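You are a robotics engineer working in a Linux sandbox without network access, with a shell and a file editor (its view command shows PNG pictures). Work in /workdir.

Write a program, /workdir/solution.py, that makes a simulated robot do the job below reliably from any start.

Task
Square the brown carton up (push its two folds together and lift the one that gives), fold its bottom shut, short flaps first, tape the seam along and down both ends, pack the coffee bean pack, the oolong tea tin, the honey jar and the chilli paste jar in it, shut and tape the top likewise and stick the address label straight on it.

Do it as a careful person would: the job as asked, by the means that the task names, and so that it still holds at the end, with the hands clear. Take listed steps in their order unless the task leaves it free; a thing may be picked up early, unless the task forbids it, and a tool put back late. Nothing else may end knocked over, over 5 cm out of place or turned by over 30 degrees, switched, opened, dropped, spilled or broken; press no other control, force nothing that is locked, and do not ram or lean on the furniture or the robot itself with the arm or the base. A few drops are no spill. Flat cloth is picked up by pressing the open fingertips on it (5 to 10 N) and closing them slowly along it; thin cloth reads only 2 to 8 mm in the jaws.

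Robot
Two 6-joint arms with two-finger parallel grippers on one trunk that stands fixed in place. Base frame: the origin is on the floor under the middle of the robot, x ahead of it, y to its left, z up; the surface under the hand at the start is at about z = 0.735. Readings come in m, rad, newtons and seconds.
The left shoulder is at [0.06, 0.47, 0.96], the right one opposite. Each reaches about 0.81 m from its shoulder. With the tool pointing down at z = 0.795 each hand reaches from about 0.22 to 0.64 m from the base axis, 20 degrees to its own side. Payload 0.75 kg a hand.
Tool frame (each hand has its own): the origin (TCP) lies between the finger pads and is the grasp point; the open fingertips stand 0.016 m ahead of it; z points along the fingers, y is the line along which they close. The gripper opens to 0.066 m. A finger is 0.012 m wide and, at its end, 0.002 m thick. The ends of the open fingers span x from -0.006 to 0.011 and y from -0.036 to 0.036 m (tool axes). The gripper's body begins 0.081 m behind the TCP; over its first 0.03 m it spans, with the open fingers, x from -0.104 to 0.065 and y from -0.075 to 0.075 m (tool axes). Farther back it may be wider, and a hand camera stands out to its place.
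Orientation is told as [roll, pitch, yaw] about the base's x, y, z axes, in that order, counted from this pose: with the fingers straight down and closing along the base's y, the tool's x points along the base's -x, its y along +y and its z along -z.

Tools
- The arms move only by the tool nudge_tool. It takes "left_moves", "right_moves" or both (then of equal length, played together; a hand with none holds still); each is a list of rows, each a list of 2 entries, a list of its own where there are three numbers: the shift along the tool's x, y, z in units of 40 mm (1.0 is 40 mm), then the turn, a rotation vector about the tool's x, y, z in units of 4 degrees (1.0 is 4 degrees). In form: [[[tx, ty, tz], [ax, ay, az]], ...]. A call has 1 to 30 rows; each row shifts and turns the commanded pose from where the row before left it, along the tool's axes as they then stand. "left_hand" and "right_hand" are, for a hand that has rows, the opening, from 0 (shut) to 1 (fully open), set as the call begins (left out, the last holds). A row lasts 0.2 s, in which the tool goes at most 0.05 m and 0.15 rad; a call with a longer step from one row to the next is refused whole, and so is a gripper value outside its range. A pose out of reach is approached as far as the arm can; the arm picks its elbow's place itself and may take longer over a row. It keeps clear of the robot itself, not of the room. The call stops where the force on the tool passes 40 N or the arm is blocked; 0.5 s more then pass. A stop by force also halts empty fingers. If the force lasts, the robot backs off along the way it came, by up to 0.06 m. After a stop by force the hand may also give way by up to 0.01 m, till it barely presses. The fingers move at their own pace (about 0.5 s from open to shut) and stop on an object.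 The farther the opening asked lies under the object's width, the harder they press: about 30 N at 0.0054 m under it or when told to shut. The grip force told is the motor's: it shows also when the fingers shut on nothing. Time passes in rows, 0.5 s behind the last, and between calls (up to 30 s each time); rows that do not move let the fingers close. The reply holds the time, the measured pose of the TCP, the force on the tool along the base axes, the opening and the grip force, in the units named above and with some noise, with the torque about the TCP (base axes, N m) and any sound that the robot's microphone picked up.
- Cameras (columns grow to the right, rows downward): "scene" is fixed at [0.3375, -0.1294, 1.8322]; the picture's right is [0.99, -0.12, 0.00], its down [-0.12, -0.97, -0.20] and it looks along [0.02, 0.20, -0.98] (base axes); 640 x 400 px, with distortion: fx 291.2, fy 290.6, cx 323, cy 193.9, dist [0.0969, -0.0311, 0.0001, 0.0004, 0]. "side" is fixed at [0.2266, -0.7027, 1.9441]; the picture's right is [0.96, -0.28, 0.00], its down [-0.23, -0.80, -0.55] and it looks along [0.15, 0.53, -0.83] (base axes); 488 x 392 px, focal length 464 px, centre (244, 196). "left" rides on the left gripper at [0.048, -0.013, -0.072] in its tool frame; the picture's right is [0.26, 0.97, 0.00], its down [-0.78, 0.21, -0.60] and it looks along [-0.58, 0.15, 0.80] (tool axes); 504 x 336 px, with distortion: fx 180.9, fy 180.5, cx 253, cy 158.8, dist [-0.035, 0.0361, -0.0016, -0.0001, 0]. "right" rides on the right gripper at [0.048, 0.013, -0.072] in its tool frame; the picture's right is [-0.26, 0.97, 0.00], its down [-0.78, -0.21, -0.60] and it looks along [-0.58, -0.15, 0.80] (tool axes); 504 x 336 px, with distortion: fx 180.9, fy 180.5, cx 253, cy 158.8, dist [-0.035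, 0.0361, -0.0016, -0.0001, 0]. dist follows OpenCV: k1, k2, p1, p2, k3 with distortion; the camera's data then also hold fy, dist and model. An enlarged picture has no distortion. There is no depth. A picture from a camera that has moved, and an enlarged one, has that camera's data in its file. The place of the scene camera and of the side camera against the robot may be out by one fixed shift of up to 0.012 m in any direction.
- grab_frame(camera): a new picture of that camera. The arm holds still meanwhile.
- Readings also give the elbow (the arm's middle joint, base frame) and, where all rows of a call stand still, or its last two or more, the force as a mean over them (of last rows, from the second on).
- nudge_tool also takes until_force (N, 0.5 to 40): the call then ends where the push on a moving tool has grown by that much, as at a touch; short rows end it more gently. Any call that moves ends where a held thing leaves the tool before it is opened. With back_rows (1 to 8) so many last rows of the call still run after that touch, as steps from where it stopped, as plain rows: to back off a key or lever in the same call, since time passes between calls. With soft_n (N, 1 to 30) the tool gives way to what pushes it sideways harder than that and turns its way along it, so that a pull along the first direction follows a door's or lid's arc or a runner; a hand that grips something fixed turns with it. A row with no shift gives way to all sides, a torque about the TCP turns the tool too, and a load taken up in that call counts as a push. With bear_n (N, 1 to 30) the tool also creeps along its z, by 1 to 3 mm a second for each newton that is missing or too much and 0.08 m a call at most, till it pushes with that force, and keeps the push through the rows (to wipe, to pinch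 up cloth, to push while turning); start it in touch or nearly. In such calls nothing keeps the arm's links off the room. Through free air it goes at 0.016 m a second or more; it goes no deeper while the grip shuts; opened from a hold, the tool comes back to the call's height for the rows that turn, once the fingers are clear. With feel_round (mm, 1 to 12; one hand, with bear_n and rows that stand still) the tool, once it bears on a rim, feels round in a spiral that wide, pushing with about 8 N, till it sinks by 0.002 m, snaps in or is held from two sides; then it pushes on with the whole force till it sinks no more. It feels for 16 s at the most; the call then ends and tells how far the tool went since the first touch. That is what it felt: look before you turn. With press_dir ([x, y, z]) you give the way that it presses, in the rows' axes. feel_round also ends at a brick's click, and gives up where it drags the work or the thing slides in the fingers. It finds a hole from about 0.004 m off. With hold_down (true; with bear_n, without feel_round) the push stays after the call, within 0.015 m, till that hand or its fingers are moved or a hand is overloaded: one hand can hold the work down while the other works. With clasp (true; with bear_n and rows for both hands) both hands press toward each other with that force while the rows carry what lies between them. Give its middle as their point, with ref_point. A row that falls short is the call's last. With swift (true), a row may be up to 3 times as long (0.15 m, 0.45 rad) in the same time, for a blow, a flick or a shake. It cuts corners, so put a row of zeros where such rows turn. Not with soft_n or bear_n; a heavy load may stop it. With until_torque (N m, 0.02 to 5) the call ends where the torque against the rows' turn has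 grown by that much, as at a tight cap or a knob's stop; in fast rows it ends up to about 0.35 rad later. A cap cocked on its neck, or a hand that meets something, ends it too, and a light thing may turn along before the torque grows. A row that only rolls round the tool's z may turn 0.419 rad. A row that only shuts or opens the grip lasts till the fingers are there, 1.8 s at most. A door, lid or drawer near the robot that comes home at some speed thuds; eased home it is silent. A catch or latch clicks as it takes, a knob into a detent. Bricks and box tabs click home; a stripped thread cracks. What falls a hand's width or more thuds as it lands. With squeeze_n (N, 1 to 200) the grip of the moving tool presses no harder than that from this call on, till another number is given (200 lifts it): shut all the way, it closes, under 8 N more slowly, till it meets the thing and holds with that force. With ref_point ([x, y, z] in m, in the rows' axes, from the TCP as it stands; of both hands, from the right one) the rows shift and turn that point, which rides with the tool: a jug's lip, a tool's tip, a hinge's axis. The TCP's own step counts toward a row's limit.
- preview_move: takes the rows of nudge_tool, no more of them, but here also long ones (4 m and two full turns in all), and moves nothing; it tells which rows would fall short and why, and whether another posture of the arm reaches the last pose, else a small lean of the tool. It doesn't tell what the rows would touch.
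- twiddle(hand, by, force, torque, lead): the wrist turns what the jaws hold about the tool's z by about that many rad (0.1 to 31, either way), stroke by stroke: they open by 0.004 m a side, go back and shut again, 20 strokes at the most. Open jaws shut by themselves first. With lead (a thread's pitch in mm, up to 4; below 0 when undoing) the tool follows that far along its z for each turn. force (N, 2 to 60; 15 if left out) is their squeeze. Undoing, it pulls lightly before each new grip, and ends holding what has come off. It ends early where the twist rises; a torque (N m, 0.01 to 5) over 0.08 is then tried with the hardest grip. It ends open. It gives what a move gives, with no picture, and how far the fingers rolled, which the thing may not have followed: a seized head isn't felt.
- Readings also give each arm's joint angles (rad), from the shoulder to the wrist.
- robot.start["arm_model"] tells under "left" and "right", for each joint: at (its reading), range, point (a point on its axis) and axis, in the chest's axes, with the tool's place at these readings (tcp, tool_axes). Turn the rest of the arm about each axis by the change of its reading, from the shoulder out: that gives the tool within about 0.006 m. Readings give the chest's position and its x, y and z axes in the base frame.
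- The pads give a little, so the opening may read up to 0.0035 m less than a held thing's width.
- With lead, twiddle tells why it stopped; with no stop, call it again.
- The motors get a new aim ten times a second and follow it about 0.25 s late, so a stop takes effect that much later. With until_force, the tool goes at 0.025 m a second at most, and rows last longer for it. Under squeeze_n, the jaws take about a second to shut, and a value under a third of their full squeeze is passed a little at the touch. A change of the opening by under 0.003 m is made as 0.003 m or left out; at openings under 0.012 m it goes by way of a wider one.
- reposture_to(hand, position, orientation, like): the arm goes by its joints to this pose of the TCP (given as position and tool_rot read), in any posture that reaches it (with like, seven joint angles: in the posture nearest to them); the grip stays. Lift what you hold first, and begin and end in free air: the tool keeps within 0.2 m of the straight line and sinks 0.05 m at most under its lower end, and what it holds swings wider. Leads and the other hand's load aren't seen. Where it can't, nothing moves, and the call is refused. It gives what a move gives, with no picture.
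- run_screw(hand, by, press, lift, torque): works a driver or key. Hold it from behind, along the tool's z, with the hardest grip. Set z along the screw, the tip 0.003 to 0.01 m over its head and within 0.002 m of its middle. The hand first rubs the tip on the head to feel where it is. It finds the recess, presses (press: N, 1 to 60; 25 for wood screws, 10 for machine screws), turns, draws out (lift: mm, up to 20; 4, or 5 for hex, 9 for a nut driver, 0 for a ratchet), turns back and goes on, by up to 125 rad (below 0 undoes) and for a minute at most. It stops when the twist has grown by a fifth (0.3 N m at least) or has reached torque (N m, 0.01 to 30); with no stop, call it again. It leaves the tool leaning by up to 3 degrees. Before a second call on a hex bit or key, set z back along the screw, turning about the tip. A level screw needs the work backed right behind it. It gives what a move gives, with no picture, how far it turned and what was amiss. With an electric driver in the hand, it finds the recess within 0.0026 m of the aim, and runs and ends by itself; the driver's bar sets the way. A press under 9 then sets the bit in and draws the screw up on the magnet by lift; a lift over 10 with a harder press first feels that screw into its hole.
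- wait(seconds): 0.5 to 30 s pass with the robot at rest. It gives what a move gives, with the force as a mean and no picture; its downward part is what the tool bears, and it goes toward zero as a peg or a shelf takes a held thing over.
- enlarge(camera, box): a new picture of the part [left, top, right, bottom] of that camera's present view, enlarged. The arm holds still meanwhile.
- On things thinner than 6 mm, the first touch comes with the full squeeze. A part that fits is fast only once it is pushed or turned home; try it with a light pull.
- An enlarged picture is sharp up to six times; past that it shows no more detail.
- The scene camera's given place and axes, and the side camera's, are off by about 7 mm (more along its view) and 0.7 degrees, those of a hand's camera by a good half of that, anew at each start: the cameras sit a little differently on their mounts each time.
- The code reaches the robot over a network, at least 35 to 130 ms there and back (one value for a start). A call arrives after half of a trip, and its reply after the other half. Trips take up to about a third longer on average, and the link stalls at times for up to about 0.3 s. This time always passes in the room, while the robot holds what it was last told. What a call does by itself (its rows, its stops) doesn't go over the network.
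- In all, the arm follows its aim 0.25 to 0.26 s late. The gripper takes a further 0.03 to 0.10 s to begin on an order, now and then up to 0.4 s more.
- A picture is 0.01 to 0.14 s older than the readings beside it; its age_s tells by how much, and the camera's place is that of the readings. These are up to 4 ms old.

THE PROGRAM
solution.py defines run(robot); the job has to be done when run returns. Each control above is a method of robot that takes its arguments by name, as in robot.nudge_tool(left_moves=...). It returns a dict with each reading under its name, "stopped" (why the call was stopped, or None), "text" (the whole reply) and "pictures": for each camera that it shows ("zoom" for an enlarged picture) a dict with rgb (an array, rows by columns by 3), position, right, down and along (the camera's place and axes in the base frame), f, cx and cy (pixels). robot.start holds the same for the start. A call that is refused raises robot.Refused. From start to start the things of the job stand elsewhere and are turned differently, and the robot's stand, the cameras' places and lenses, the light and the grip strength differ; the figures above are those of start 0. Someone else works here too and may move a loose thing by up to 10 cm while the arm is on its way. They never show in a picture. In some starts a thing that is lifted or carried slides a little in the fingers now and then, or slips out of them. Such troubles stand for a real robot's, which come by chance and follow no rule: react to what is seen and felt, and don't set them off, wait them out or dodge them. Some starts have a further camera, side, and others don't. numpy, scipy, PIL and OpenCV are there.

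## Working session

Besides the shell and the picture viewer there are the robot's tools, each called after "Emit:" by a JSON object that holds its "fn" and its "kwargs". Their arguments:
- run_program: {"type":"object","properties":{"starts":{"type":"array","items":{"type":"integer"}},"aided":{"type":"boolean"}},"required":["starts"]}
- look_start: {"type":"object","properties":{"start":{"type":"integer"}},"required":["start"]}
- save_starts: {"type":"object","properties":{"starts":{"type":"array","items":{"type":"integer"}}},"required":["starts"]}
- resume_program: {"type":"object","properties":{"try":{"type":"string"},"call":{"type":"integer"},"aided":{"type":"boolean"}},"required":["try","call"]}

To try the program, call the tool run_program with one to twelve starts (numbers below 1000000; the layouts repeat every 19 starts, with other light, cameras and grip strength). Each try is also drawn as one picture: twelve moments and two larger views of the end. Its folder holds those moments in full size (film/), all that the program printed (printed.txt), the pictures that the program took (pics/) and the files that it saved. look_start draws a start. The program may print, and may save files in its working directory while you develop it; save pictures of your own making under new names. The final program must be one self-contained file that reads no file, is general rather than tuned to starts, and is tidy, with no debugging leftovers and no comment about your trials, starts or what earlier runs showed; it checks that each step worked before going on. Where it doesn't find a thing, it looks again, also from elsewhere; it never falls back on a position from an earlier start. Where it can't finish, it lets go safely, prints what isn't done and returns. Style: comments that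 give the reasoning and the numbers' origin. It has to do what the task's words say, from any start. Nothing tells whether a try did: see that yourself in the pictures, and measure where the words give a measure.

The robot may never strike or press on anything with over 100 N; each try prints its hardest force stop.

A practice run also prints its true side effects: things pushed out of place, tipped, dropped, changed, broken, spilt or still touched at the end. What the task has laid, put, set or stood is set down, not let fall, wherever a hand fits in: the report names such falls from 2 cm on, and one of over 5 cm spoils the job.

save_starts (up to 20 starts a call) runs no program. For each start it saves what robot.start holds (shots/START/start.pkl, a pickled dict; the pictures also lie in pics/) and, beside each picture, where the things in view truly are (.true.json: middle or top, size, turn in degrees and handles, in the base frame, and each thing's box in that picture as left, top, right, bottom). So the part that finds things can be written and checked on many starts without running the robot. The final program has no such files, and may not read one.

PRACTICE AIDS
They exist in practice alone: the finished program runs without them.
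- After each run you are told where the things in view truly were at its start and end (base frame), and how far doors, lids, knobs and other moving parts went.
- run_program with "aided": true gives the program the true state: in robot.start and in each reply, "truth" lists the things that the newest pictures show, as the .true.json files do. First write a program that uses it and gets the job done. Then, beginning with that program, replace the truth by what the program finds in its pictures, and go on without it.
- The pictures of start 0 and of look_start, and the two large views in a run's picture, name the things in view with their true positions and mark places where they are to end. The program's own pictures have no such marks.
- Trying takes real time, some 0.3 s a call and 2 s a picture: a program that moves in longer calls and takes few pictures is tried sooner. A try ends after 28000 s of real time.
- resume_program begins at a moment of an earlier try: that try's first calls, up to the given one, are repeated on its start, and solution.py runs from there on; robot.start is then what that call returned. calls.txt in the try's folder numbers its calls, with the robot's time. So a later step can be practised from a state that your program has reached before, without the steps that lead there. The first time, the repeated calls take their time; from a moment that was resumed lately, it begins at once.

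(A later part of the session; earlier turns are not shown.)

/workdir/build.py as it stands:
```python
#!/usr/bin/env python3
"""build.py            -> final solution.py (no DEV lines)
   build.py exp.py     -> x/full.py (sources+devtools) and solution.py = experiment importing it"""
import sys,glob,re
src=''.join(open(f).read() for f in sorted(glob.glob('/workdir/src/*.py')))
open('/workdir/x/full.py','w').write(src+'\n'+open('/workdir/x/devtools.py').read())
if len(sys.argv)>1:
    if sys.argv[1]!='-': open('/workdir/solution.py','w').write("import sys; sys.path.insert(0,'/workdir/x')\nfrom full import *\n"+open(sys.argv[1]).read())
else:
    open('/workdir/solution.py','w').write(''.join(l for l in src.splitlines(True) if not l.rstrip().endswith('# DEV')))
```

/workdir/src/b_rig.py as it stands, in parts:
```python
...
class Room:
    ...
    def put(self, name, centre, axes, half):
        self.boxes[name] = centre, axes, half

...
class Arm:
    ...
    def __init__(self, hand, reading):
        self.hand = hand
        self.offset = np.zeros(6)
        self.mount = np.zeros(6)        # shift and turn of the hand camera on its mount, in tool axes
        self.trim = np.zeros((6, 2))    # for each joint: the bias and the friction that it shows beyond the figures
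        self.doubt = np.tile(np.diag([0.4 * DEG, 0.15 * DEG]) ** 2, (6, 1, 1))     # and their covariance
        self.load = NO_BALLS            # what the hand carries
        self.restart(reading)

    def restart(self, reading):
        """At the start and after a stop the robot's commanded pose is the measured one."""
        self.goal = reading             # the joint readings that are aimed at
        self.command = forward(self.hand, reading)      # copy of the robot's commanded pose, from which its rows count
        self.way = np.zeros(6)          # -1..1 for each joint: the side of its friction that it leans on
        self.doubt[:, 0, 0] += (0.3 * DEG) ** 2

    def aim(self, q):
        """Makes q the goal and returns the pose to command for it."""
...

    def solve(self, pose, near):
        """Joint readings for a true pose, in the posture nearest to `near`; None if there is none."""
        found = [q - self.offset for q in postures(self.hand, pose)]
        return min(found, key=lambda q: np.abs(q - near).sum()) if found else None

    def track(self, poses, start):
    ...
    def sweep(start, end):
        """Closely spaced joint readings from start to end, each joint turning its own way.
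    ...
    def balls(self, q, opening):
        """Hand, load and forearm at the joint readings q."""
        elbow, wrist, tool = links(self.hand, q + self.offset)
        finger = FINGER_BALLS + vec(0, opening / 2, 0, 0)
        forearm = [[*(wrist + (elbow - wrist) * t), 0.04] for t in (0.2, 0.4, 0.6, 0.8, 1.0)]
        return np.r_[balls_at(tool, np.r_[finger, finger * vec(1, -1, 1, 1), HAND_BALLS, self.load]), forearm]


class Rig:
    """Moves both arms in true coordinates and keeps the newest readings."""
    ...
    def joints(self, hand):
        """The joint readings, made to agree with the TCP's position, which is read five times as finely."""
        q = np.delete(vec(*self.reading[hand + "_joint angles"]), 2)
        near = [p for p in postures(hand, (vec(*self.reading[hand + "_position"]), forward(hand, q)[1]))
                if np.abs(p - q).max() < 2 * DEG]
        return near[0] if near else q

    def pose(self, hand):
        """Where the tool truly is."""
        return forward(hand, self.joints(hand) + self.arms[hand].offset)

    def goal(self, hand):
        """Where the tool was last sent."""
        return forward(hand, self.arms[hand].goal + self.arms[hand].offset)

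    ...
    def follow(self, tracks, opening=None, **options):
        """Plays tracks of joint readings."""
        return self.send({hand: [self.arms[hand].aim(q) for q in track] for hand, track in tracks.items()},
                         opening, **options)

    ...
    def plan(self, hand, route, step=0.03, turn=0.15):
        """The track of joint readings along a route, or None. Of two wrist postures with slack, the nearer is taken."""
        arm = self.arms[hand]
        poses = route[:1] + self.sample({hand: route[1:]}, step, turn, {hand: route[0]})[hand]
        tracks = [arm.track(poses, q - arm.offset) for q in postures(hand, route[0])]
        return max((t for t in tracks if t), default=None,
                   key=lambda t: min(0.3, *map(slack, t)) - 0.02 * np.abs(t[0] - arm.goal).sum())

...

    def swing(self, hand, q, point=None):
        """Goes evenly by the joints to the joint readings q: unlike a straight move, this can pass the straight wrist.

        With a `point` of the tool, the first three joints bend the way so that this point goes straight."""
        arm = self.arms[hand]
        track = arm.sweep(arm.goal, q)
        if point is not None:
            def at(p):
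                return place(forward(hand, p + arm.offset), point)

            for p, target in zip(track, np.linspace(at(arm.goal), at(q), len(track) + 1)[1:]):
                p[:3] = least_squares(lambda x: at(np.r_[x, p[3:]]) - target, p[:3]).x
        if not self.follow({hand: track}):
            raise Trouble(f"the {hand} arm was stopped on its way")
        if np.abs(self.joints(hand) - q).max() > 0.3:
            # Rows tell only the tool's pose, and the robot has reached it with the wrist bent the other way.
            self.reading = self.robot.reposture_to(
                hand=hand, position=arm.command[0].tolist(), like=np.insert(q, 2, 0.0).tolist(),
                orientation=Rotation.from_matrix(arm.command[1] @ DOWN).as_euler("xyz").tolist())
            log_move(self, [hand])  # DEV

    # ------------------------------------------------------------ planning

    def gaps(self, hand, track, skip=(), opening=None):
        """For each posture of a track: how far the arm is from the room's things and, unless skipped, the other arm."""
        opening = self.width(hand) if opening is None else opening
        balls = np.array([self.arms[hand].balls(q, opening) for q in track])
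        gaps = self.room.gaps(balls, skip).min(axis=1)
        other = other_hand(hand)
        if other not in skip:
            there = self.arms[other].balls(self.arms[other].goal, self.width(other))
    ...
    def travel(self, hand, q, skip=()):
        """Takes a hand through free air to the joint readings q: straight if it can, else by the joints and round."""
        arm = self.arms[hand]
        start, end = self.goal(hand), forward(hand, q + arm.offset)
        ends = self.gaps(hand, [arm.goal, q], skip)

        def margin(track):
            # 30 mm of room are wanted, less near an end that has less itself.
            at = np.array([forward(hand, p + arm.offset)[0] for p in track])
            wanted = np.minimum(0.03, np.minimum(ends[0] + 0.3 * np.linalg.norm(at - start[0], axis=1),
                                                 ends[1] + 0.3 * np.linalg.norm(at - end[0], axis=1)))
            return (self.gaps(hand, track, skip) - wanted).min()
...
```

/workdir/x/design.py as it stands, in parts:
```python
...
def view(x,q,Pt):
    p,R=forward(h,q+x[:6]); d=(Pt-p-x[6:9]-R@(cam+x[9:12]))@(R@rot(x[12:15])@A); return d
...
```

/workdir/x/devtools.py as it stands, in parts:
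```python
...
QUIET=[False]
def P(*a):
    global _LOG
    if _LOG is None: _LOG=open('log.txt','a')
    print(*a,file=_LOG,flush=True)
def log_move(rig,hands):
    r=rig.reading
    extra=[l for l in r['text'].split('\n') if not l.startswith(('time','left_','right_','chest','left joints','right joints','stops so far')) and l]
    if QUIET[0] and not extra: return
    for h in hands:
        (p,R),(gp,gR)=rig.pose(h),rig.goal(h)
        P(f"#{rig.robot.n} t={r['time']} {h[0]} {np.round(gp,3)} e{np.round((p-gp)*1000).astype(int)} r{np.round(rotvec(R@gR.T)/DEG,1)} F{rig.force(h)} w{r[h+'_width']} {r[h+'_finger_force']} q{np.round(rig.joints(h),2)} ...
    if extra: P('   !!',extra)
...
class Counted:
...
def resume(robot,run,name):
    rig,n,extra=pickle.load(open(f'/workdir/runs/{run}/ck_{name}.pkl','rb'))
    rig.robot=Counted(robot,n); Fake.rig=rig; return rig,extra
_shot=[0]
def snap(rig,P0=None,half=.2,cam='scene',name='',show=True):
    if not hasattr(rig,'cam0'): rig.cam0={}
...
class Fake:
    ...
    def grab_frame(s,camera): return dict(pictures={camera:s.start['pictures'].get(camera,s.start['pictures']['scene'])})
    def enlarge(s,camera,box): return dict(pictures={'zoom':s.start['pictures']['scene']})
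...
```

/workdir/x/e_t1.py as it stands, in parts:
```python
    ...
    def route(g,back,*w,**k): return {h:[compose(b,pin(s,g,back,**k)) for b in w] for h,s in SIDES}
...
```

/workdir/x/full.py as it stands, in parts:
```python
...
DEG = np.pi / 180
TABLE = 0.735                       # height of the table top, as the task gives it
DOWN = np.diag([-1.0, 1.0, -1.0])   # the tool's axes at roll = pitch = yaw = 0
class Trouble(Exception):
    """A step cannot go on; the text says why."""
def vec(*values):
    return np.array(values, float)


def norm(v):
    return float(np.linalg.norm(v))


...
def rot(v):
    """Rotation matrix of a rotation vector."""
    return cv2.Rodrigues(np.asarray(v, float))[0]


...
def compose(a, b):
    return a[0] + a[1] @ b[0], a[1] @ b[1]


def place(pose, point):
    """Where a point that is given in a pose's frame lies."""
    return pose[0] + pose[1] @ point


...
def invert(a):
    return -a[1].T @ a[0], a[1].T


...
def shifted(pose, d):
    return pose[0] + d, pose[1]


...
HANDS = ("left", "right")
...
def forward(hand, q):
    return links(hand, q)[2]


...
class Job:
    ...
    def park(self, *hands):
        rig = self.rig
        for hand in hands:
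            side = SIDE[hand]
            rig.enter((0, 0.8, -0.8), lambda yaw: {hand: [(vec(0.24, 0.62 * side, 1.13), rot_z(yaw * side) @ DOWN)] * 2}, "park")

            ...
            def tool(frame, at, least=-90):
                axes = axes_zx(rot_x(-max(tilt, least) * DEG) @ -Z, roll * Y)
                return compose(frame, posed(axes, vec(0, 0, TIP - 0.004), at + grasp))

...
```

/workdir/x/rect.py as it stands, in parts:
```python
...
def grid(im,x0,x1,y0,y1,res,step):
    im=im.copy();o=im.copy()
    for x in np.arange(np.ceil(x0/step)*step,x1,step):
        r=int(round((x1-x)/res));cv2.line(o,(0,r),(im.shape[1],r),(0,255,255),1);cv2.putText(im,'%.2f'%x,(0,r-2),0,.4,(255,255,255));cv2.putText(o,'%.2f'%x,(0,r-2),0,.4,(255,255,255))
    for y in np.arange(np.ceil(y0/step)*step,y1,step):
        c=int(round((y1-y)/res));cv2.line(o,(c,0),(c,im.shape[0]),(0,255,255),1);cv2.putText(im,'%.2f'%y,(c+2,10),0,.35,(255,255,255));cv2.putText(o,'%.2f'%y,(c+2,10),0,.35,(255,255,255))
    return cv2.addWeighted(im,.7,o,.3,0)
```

```bash
cd /workdir; python3 - <<'E'
s=open('src/b_rig.py').read()
def R(a,b,n=1):
    global s
    assert s.count(a)>=1,a
    s=s.replace(a,b)
R('''        self.mount = np.zeros(6)        # shift and turn of the hand camera on its mount, in tool axes
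''','''        self.base = np.zeros(3)         # by how much the shoulder stands off its given place
''')
R('''    def solve(self, pose, near):
        """Joint readings for a true pose, in the posture nearest to `near`; None if there is none."""
        found = [q - self.offset for q in postures(self.hand, pose)]
        return min(found, key=lambda q: np.abs(q - near).sum()) if found else None
''','''    def tool(self, q):
        """The true pose of the tool at the joint readings q."""
        return shifted(forward(self.hand, q + self.offset), self.base)

    def postures(self, pose):
        return [q - self.offset for q in postures(self.hand, shifted(pose, -self.base))]

    def solve(self, pose, near):
        """Joint readings for a true pose, in the posture nearest to `near`; None if there is none."""
        return min(self.postures(pose), key=lambda q: np.abs(q - near).sum(), default=None)
''')
R("self.load]), forearm]","self.load]), forearm] + [*self.base, 0]")
R("return forward(hand, self.joints(hand) + self.arms[hand].offset)","return self.arms[hand].tool(self.joints(hand))")
R("return forward(hand, self.arms[hand].goal + self.arms[hand].offset)","return self.arms[hand].tool(self.arms[hand].goal)")
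R("[arm.track(poses, q - arm.offset) for q in postures(hand, route[0])]","[arm.track(poses, q) for q in arm.postures(route[0])]")
R("forward(hand, q + arm.offset)","arm.tool(q)")
R("forward(hand, p + arm.offset)","arm.tool(p)")
a=s.index("    def swing(self"); b=s.index("    # ------------------------------------------------------------ planning")
s=s[:a]+'''    def swing(self, hand, q, point=None):
        """Goes evenly by the joints to the joint readings q: unlike a straight move, this can pass the straight wrist.

        With a `point` of the tool, the first three joints bend the way so that this point goes straight."""
        arm = self.arms[hand]
        for _ in range(3):
            track = arm.sweep(arm.goal, q)
            if point is not None:
                line = np.linspace(place(arm.tool(arm.goal), point), place(arm.tool(q), point), len(track) + 1)
                for p, target in zip(track, line[1:]):
                    p[:3] = least_squares(lambda x: place(arm.tool(np.r_[x, p[3:]]), point) - target, p[:3]).x
            if self.follow({hand: track}) and np.abs(self.joints(hand) - q).max() < 0.3:
                return
            # Rows tell only the tool's pose: the robot has stalled at the straight wrist, or has bent it the other way.
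            pose = arm.aim(q)
            try:
                self.reading = self.robot.reposture_to(
                    hand=hand, position=pose[0].tolist(), like=np.insert(q, 2, 0.0).tolist(),
                    orientation=Rotation.from_matrix(pose[1] @ DOWN).as_euler("xyz").tolist())
                log_move(self, [hand], 'reposture')  # DEV
                if not self.reading["stopped"] and np.abs(self.joints(hand) - q).max() < 0.3:
                    arm.command = pose
                    return
                arm.restart(self.joints(hand))
            except self.robot.Refused:
                P('   REFUSED reposture', hand, q, self.joints(hand))  # DEV
                arm.goal = self.joints(hand)
        raise Trouble(f"the {hand} arm does not get into the posture it needs")

'''+s[b:]
open('src/b_rig.py','w').write(s)
s=open('x/devtools.py').read()
R("def log_move(rig,hands):","def log_move(rig,hands,tag=None):")
R("    if QUIET[0] and not extra: return","    if tag: extra.append(tag)\n    if QUIET[0] and not extra: return")
R("rig.robot=Counted(robot,n); Fake.rig=rig; return","rig.robot=Counted(robot,n); Fake.rig=rig\n    for a in rig.arms.values(): a.__dict__.setdefault('base',np.zeros(3))\n    return")
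open('x/devtools.py','w').write(s)
E
cat > src/c1_view.py <<'E'


# ------------------------------------------------------------------- cameras

class View:
    """A picture, with the true pose of its camera (axes: right, down, along)."""

    def __init__(self, picture, pose):
        self.rgb, self.pose = picture["rgb"], pose
        self.focal, self.centre = vec(picture["f"], picture.get("fy") or picture["f"]), vec(picture["cx"], picture["cy"])
        self.dist = np.zeros(5) if picture.get("dist") is None else vec(*picture["dist"])

    def pixels(self, points):
        """Where points (an array of any shape) show in the picture; far outside it for those beside the camera."""
        local = (points - self.pose[0]) @ self.pose[1]
        ahead = local[..., 2:] > 0.45 * np.linalg.norm(local, axis=-1, keepdims=True)
        xy = local[..., :2] / np.where(ahead, local[..., 2:], 1)
        k1, k2, p1, p2, k3 = self.dist
        r2 = (xy * xy).sum(-1, keepdims=True)
        bent = xy * (1 + r2 * (k1 + r2 * (k2 + r2 * k3)) + 2 * xy @ [[p2], [p1]]) + r2 * [p2, p1]
        return np.where(ahead, bent * self.focal + self.centre, -999)

    def shows(self, pixels):
        return ((pixels > 1) & (pixels < vec(*self.rgb.shape[1::-1]) - 2)).all(-1)

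    def top_view(self, grid):
        """The picture's colours at a grid of points, and which of these it shows."""
        at = self.pixels(grid).astype(np.float32)
        return cv2.remap(self.rgb, at[..., 0], at[..., 1], cv2.INTER_LINEAR), self.shows(at)

    def lifted(self, points, z):
        """The points at height z that this camera sees in line with the given ones."""
        rays = points - self.pose[0]
        return self.pose[0] + rays * (z - self.pose[0][2]) / rays[..., 2:]


def camera_pose(picture):
    axes = np.c_[picture["right"], picture["down"], picture["along"]]
    return vec(*picture["position"]), Rotation.from_matrix(axes).as_matrix()


def as_pose(six):
    return six[:3], rot(six[3:6])


def flat_grid(centre, half, step=0.001):
    """Level grid of points: rows run along x, columns along y."""
    x, y = (np.arange(-round(h / step), round(h / step) + 1) * step for h in half)
    return centre + np.stack(np.broadcast_arrays(x[:, None], y[None, :], 0.0), axis=-1)


def blur(image, sigma):
    return cv2.GaussianBlur(image.astype(np.float32), (0, 0), sigma)


def grain(grid, image, usable):
    """SIFT features of the wood's grain in a top view: their places and descriptors.

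    A band pass on the log of the brightness takes out exposure, shadows and the cameras' different sharpness."""
    level = np.log(image[..., :2].mean(-1) + 10)
    band = np.clip((blur(level, 1.2) - blur(level, 6)) * 900 + 128, 0, 255).astype(np.uint8)
    mask = cv2.erode(usable.astype(np.uint8), np.ones((15, 15), np.uint8))
    keys, descriptors = cv2.SIFT_create(contrastThreshold=0.02).detectAndCompute(band, mask)
    at = np.array([key.pt[::-1] for key in keys]).reshape(-1, 2)
    return grid[0, 0] + np.c_[at, 0 * at[:, 0]] * (grid[1, 0, 0] - grid[0, 0, 0]), descriptors


class Cameras:
    """Takes pictures, and finds the errors of the cameras' given places and of the arms' readings."""

    # Twelve postures that pin the joints' offsets down best (least expected error at the fingertips) among those that
    # keep the hand 5 cm over the things and clear of the leaflet, with its camera on the table's top.
    POSTURES = np.array([
        (-0.1, 0.3, 1.8, 0.5, 1.5, -1.1), (0.7, 0.8, 0.7, -0.1, 1.7, -2.3), (1.2, 0.1, 2.3, -1.2, 1.3, 0.0),
        (0.6, 0.1, 2.1, 0.8, 0.5, 0.1), (0.4, 0.0, 2.2, 2.3, -0.7, -0.3), (1.0, 0.8, 1.1, 2.2, -1.5, 2.7),
        (0.8, 0.3, 2.1, 1.8, -1.4, 1.4), (0.0, -0.1, 2.4, -2.0, -0.6, -0.5), (0.8, 0.9, 0.8, -2.3, -0.9, -1.0),
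        (0.9, 0.8, 1.1, -1.9, -0.5, -1.0), (0.5, 0.6, 1.2, 0.1, 1.6, 2.7), (-0.1, 0.5, 1.6, 0.5, 1.8, 0.6)])

    def __init__(self, rig):
        self.rig = rig
        pictures = rig.robot.start["pictures"]
        self.given = View(pictures["scene"], camera_pose(pictures["scene"]))
        self.scene_error = np.zeros(6)      # shift and turn of the scene camera, in base axes
        self.mount_error = {hand: np.zeros(6) for hand in HANDS}
        self.mount = {hand: compose(invert(forward(hand, rig.joints(hand))), camera_pose(pictures[hand])) for hand in HANDS}

    def scene_pose(self, given):
        return given[0] + self.scene_error[:3], rot(self.scene_error[3:]) @ given[1]

    def hand_pose(self, hand, q):
        return compose(compose(self.rig.arms[hand].tool(q), self.mount[hand]), as_pose(self.mount_error[hand]))

    def zoom(self, centre, radius):
        """An enlarged picture of the scene camera that shows this much round a point; None if that is out of view."""
        size = vec(*self.given.rgb.shape[1::-1])
        middle = self.given.pixels(centre)
        half = np.minimum(radius * self.given.focal[0] / norm(centre - self.given.pose[0]) / size[1], 0.5) * size
        if not self.given.shows(np.clip(size / 2, middle - half[1] / 2, middle + half[1] / 2)):
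            return None
        middle = np.clip(middle, half, size - half)
        box = [int(round(v)) for v in (*(middle - half), *(middle + half))]
        picture = self.rig.robot.enlarge(camera="scene", box=box)["pictures"]["zoom"]
        return View(picture, self.scene_pose(camera_pose(picture)))

    def from_hand(self, hand):
        """A hand camera's picture, and the joint readings at which it was taken."""
        self.rig.reading = self.rig.robot.wait(seconds=0.5)        # the soft arm rings for that long after a move
        picture = self.rig.robot.grab_frame(camera=hand)["pictures"][hand]
        q = self.rig.joints(hand)
        read = postures(hand, compose(camera_pose(picture), invert(self.mount[hand])))
        q = next((p for p in read if np.abs(p - q).max() < 2 * DEG), q)
        return View(picture, self.hand_pose(hand, q)), q

    def survey(self):
        """Enlarged pictures that cover the table, at about 1 mm a pixel."""
        views = [self.zoom(vec(x, y, TABLE), 0.19) for x in (0.36, 0.63) for y in (-0.42, -0.15, 0.12, 0.39, 0.66)]
        return [view for view in views if view]
E
cat > e1.py <<'E'
def run(robot):
    rig=Rig(Counted(robot)); QUIET[0]=True; cams=Cameras(rig); job=Job(rig,None)
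    rig.room.put('all',vec(.6,0,.78),np.eye(3),vec(.6,1,.05)); rig.room.put('card',vec(.8,0,.87),np.eye(3),vec(.17,.8,.17))
    job.park(*HANDS)
    out=dict(cams=cams,scene=cams.survey(),hand=[],q0={h:rig.joints(h) for h in HANDS})
    robot.grab_frame(camera='scene'); r=robot.grab_frame(camera='scene'); out['truth']=r.get('truth'); out['full']=r['pictures']['scene']
    for h in HANDS:
        for q in cams.POSTURES:
            try: rig.travel(h,q)
            except Trouble as e: P('skip',e); continue
            out['hand'].append((h,*cams.from_hand(h),rig.arms[h].way.copy()))
        job.park(h)
    r=robot.grab_frame(camera='scene'); out['truth2']=r.get('truth')
    rig.robot=None; pickle.dump(out,open('cal.pkl','wb')); P(len(out['hand']))
E
./build.py e1.py; ./dry 7; cat /tmp/dry/log.txt
```

```text
dry ok, rows 585
   CHOICE park 1.0 0
   CHOICE park 1.0 0
   CHOICE park 1.0 0
   CHOICE park 1.0 0
24
```

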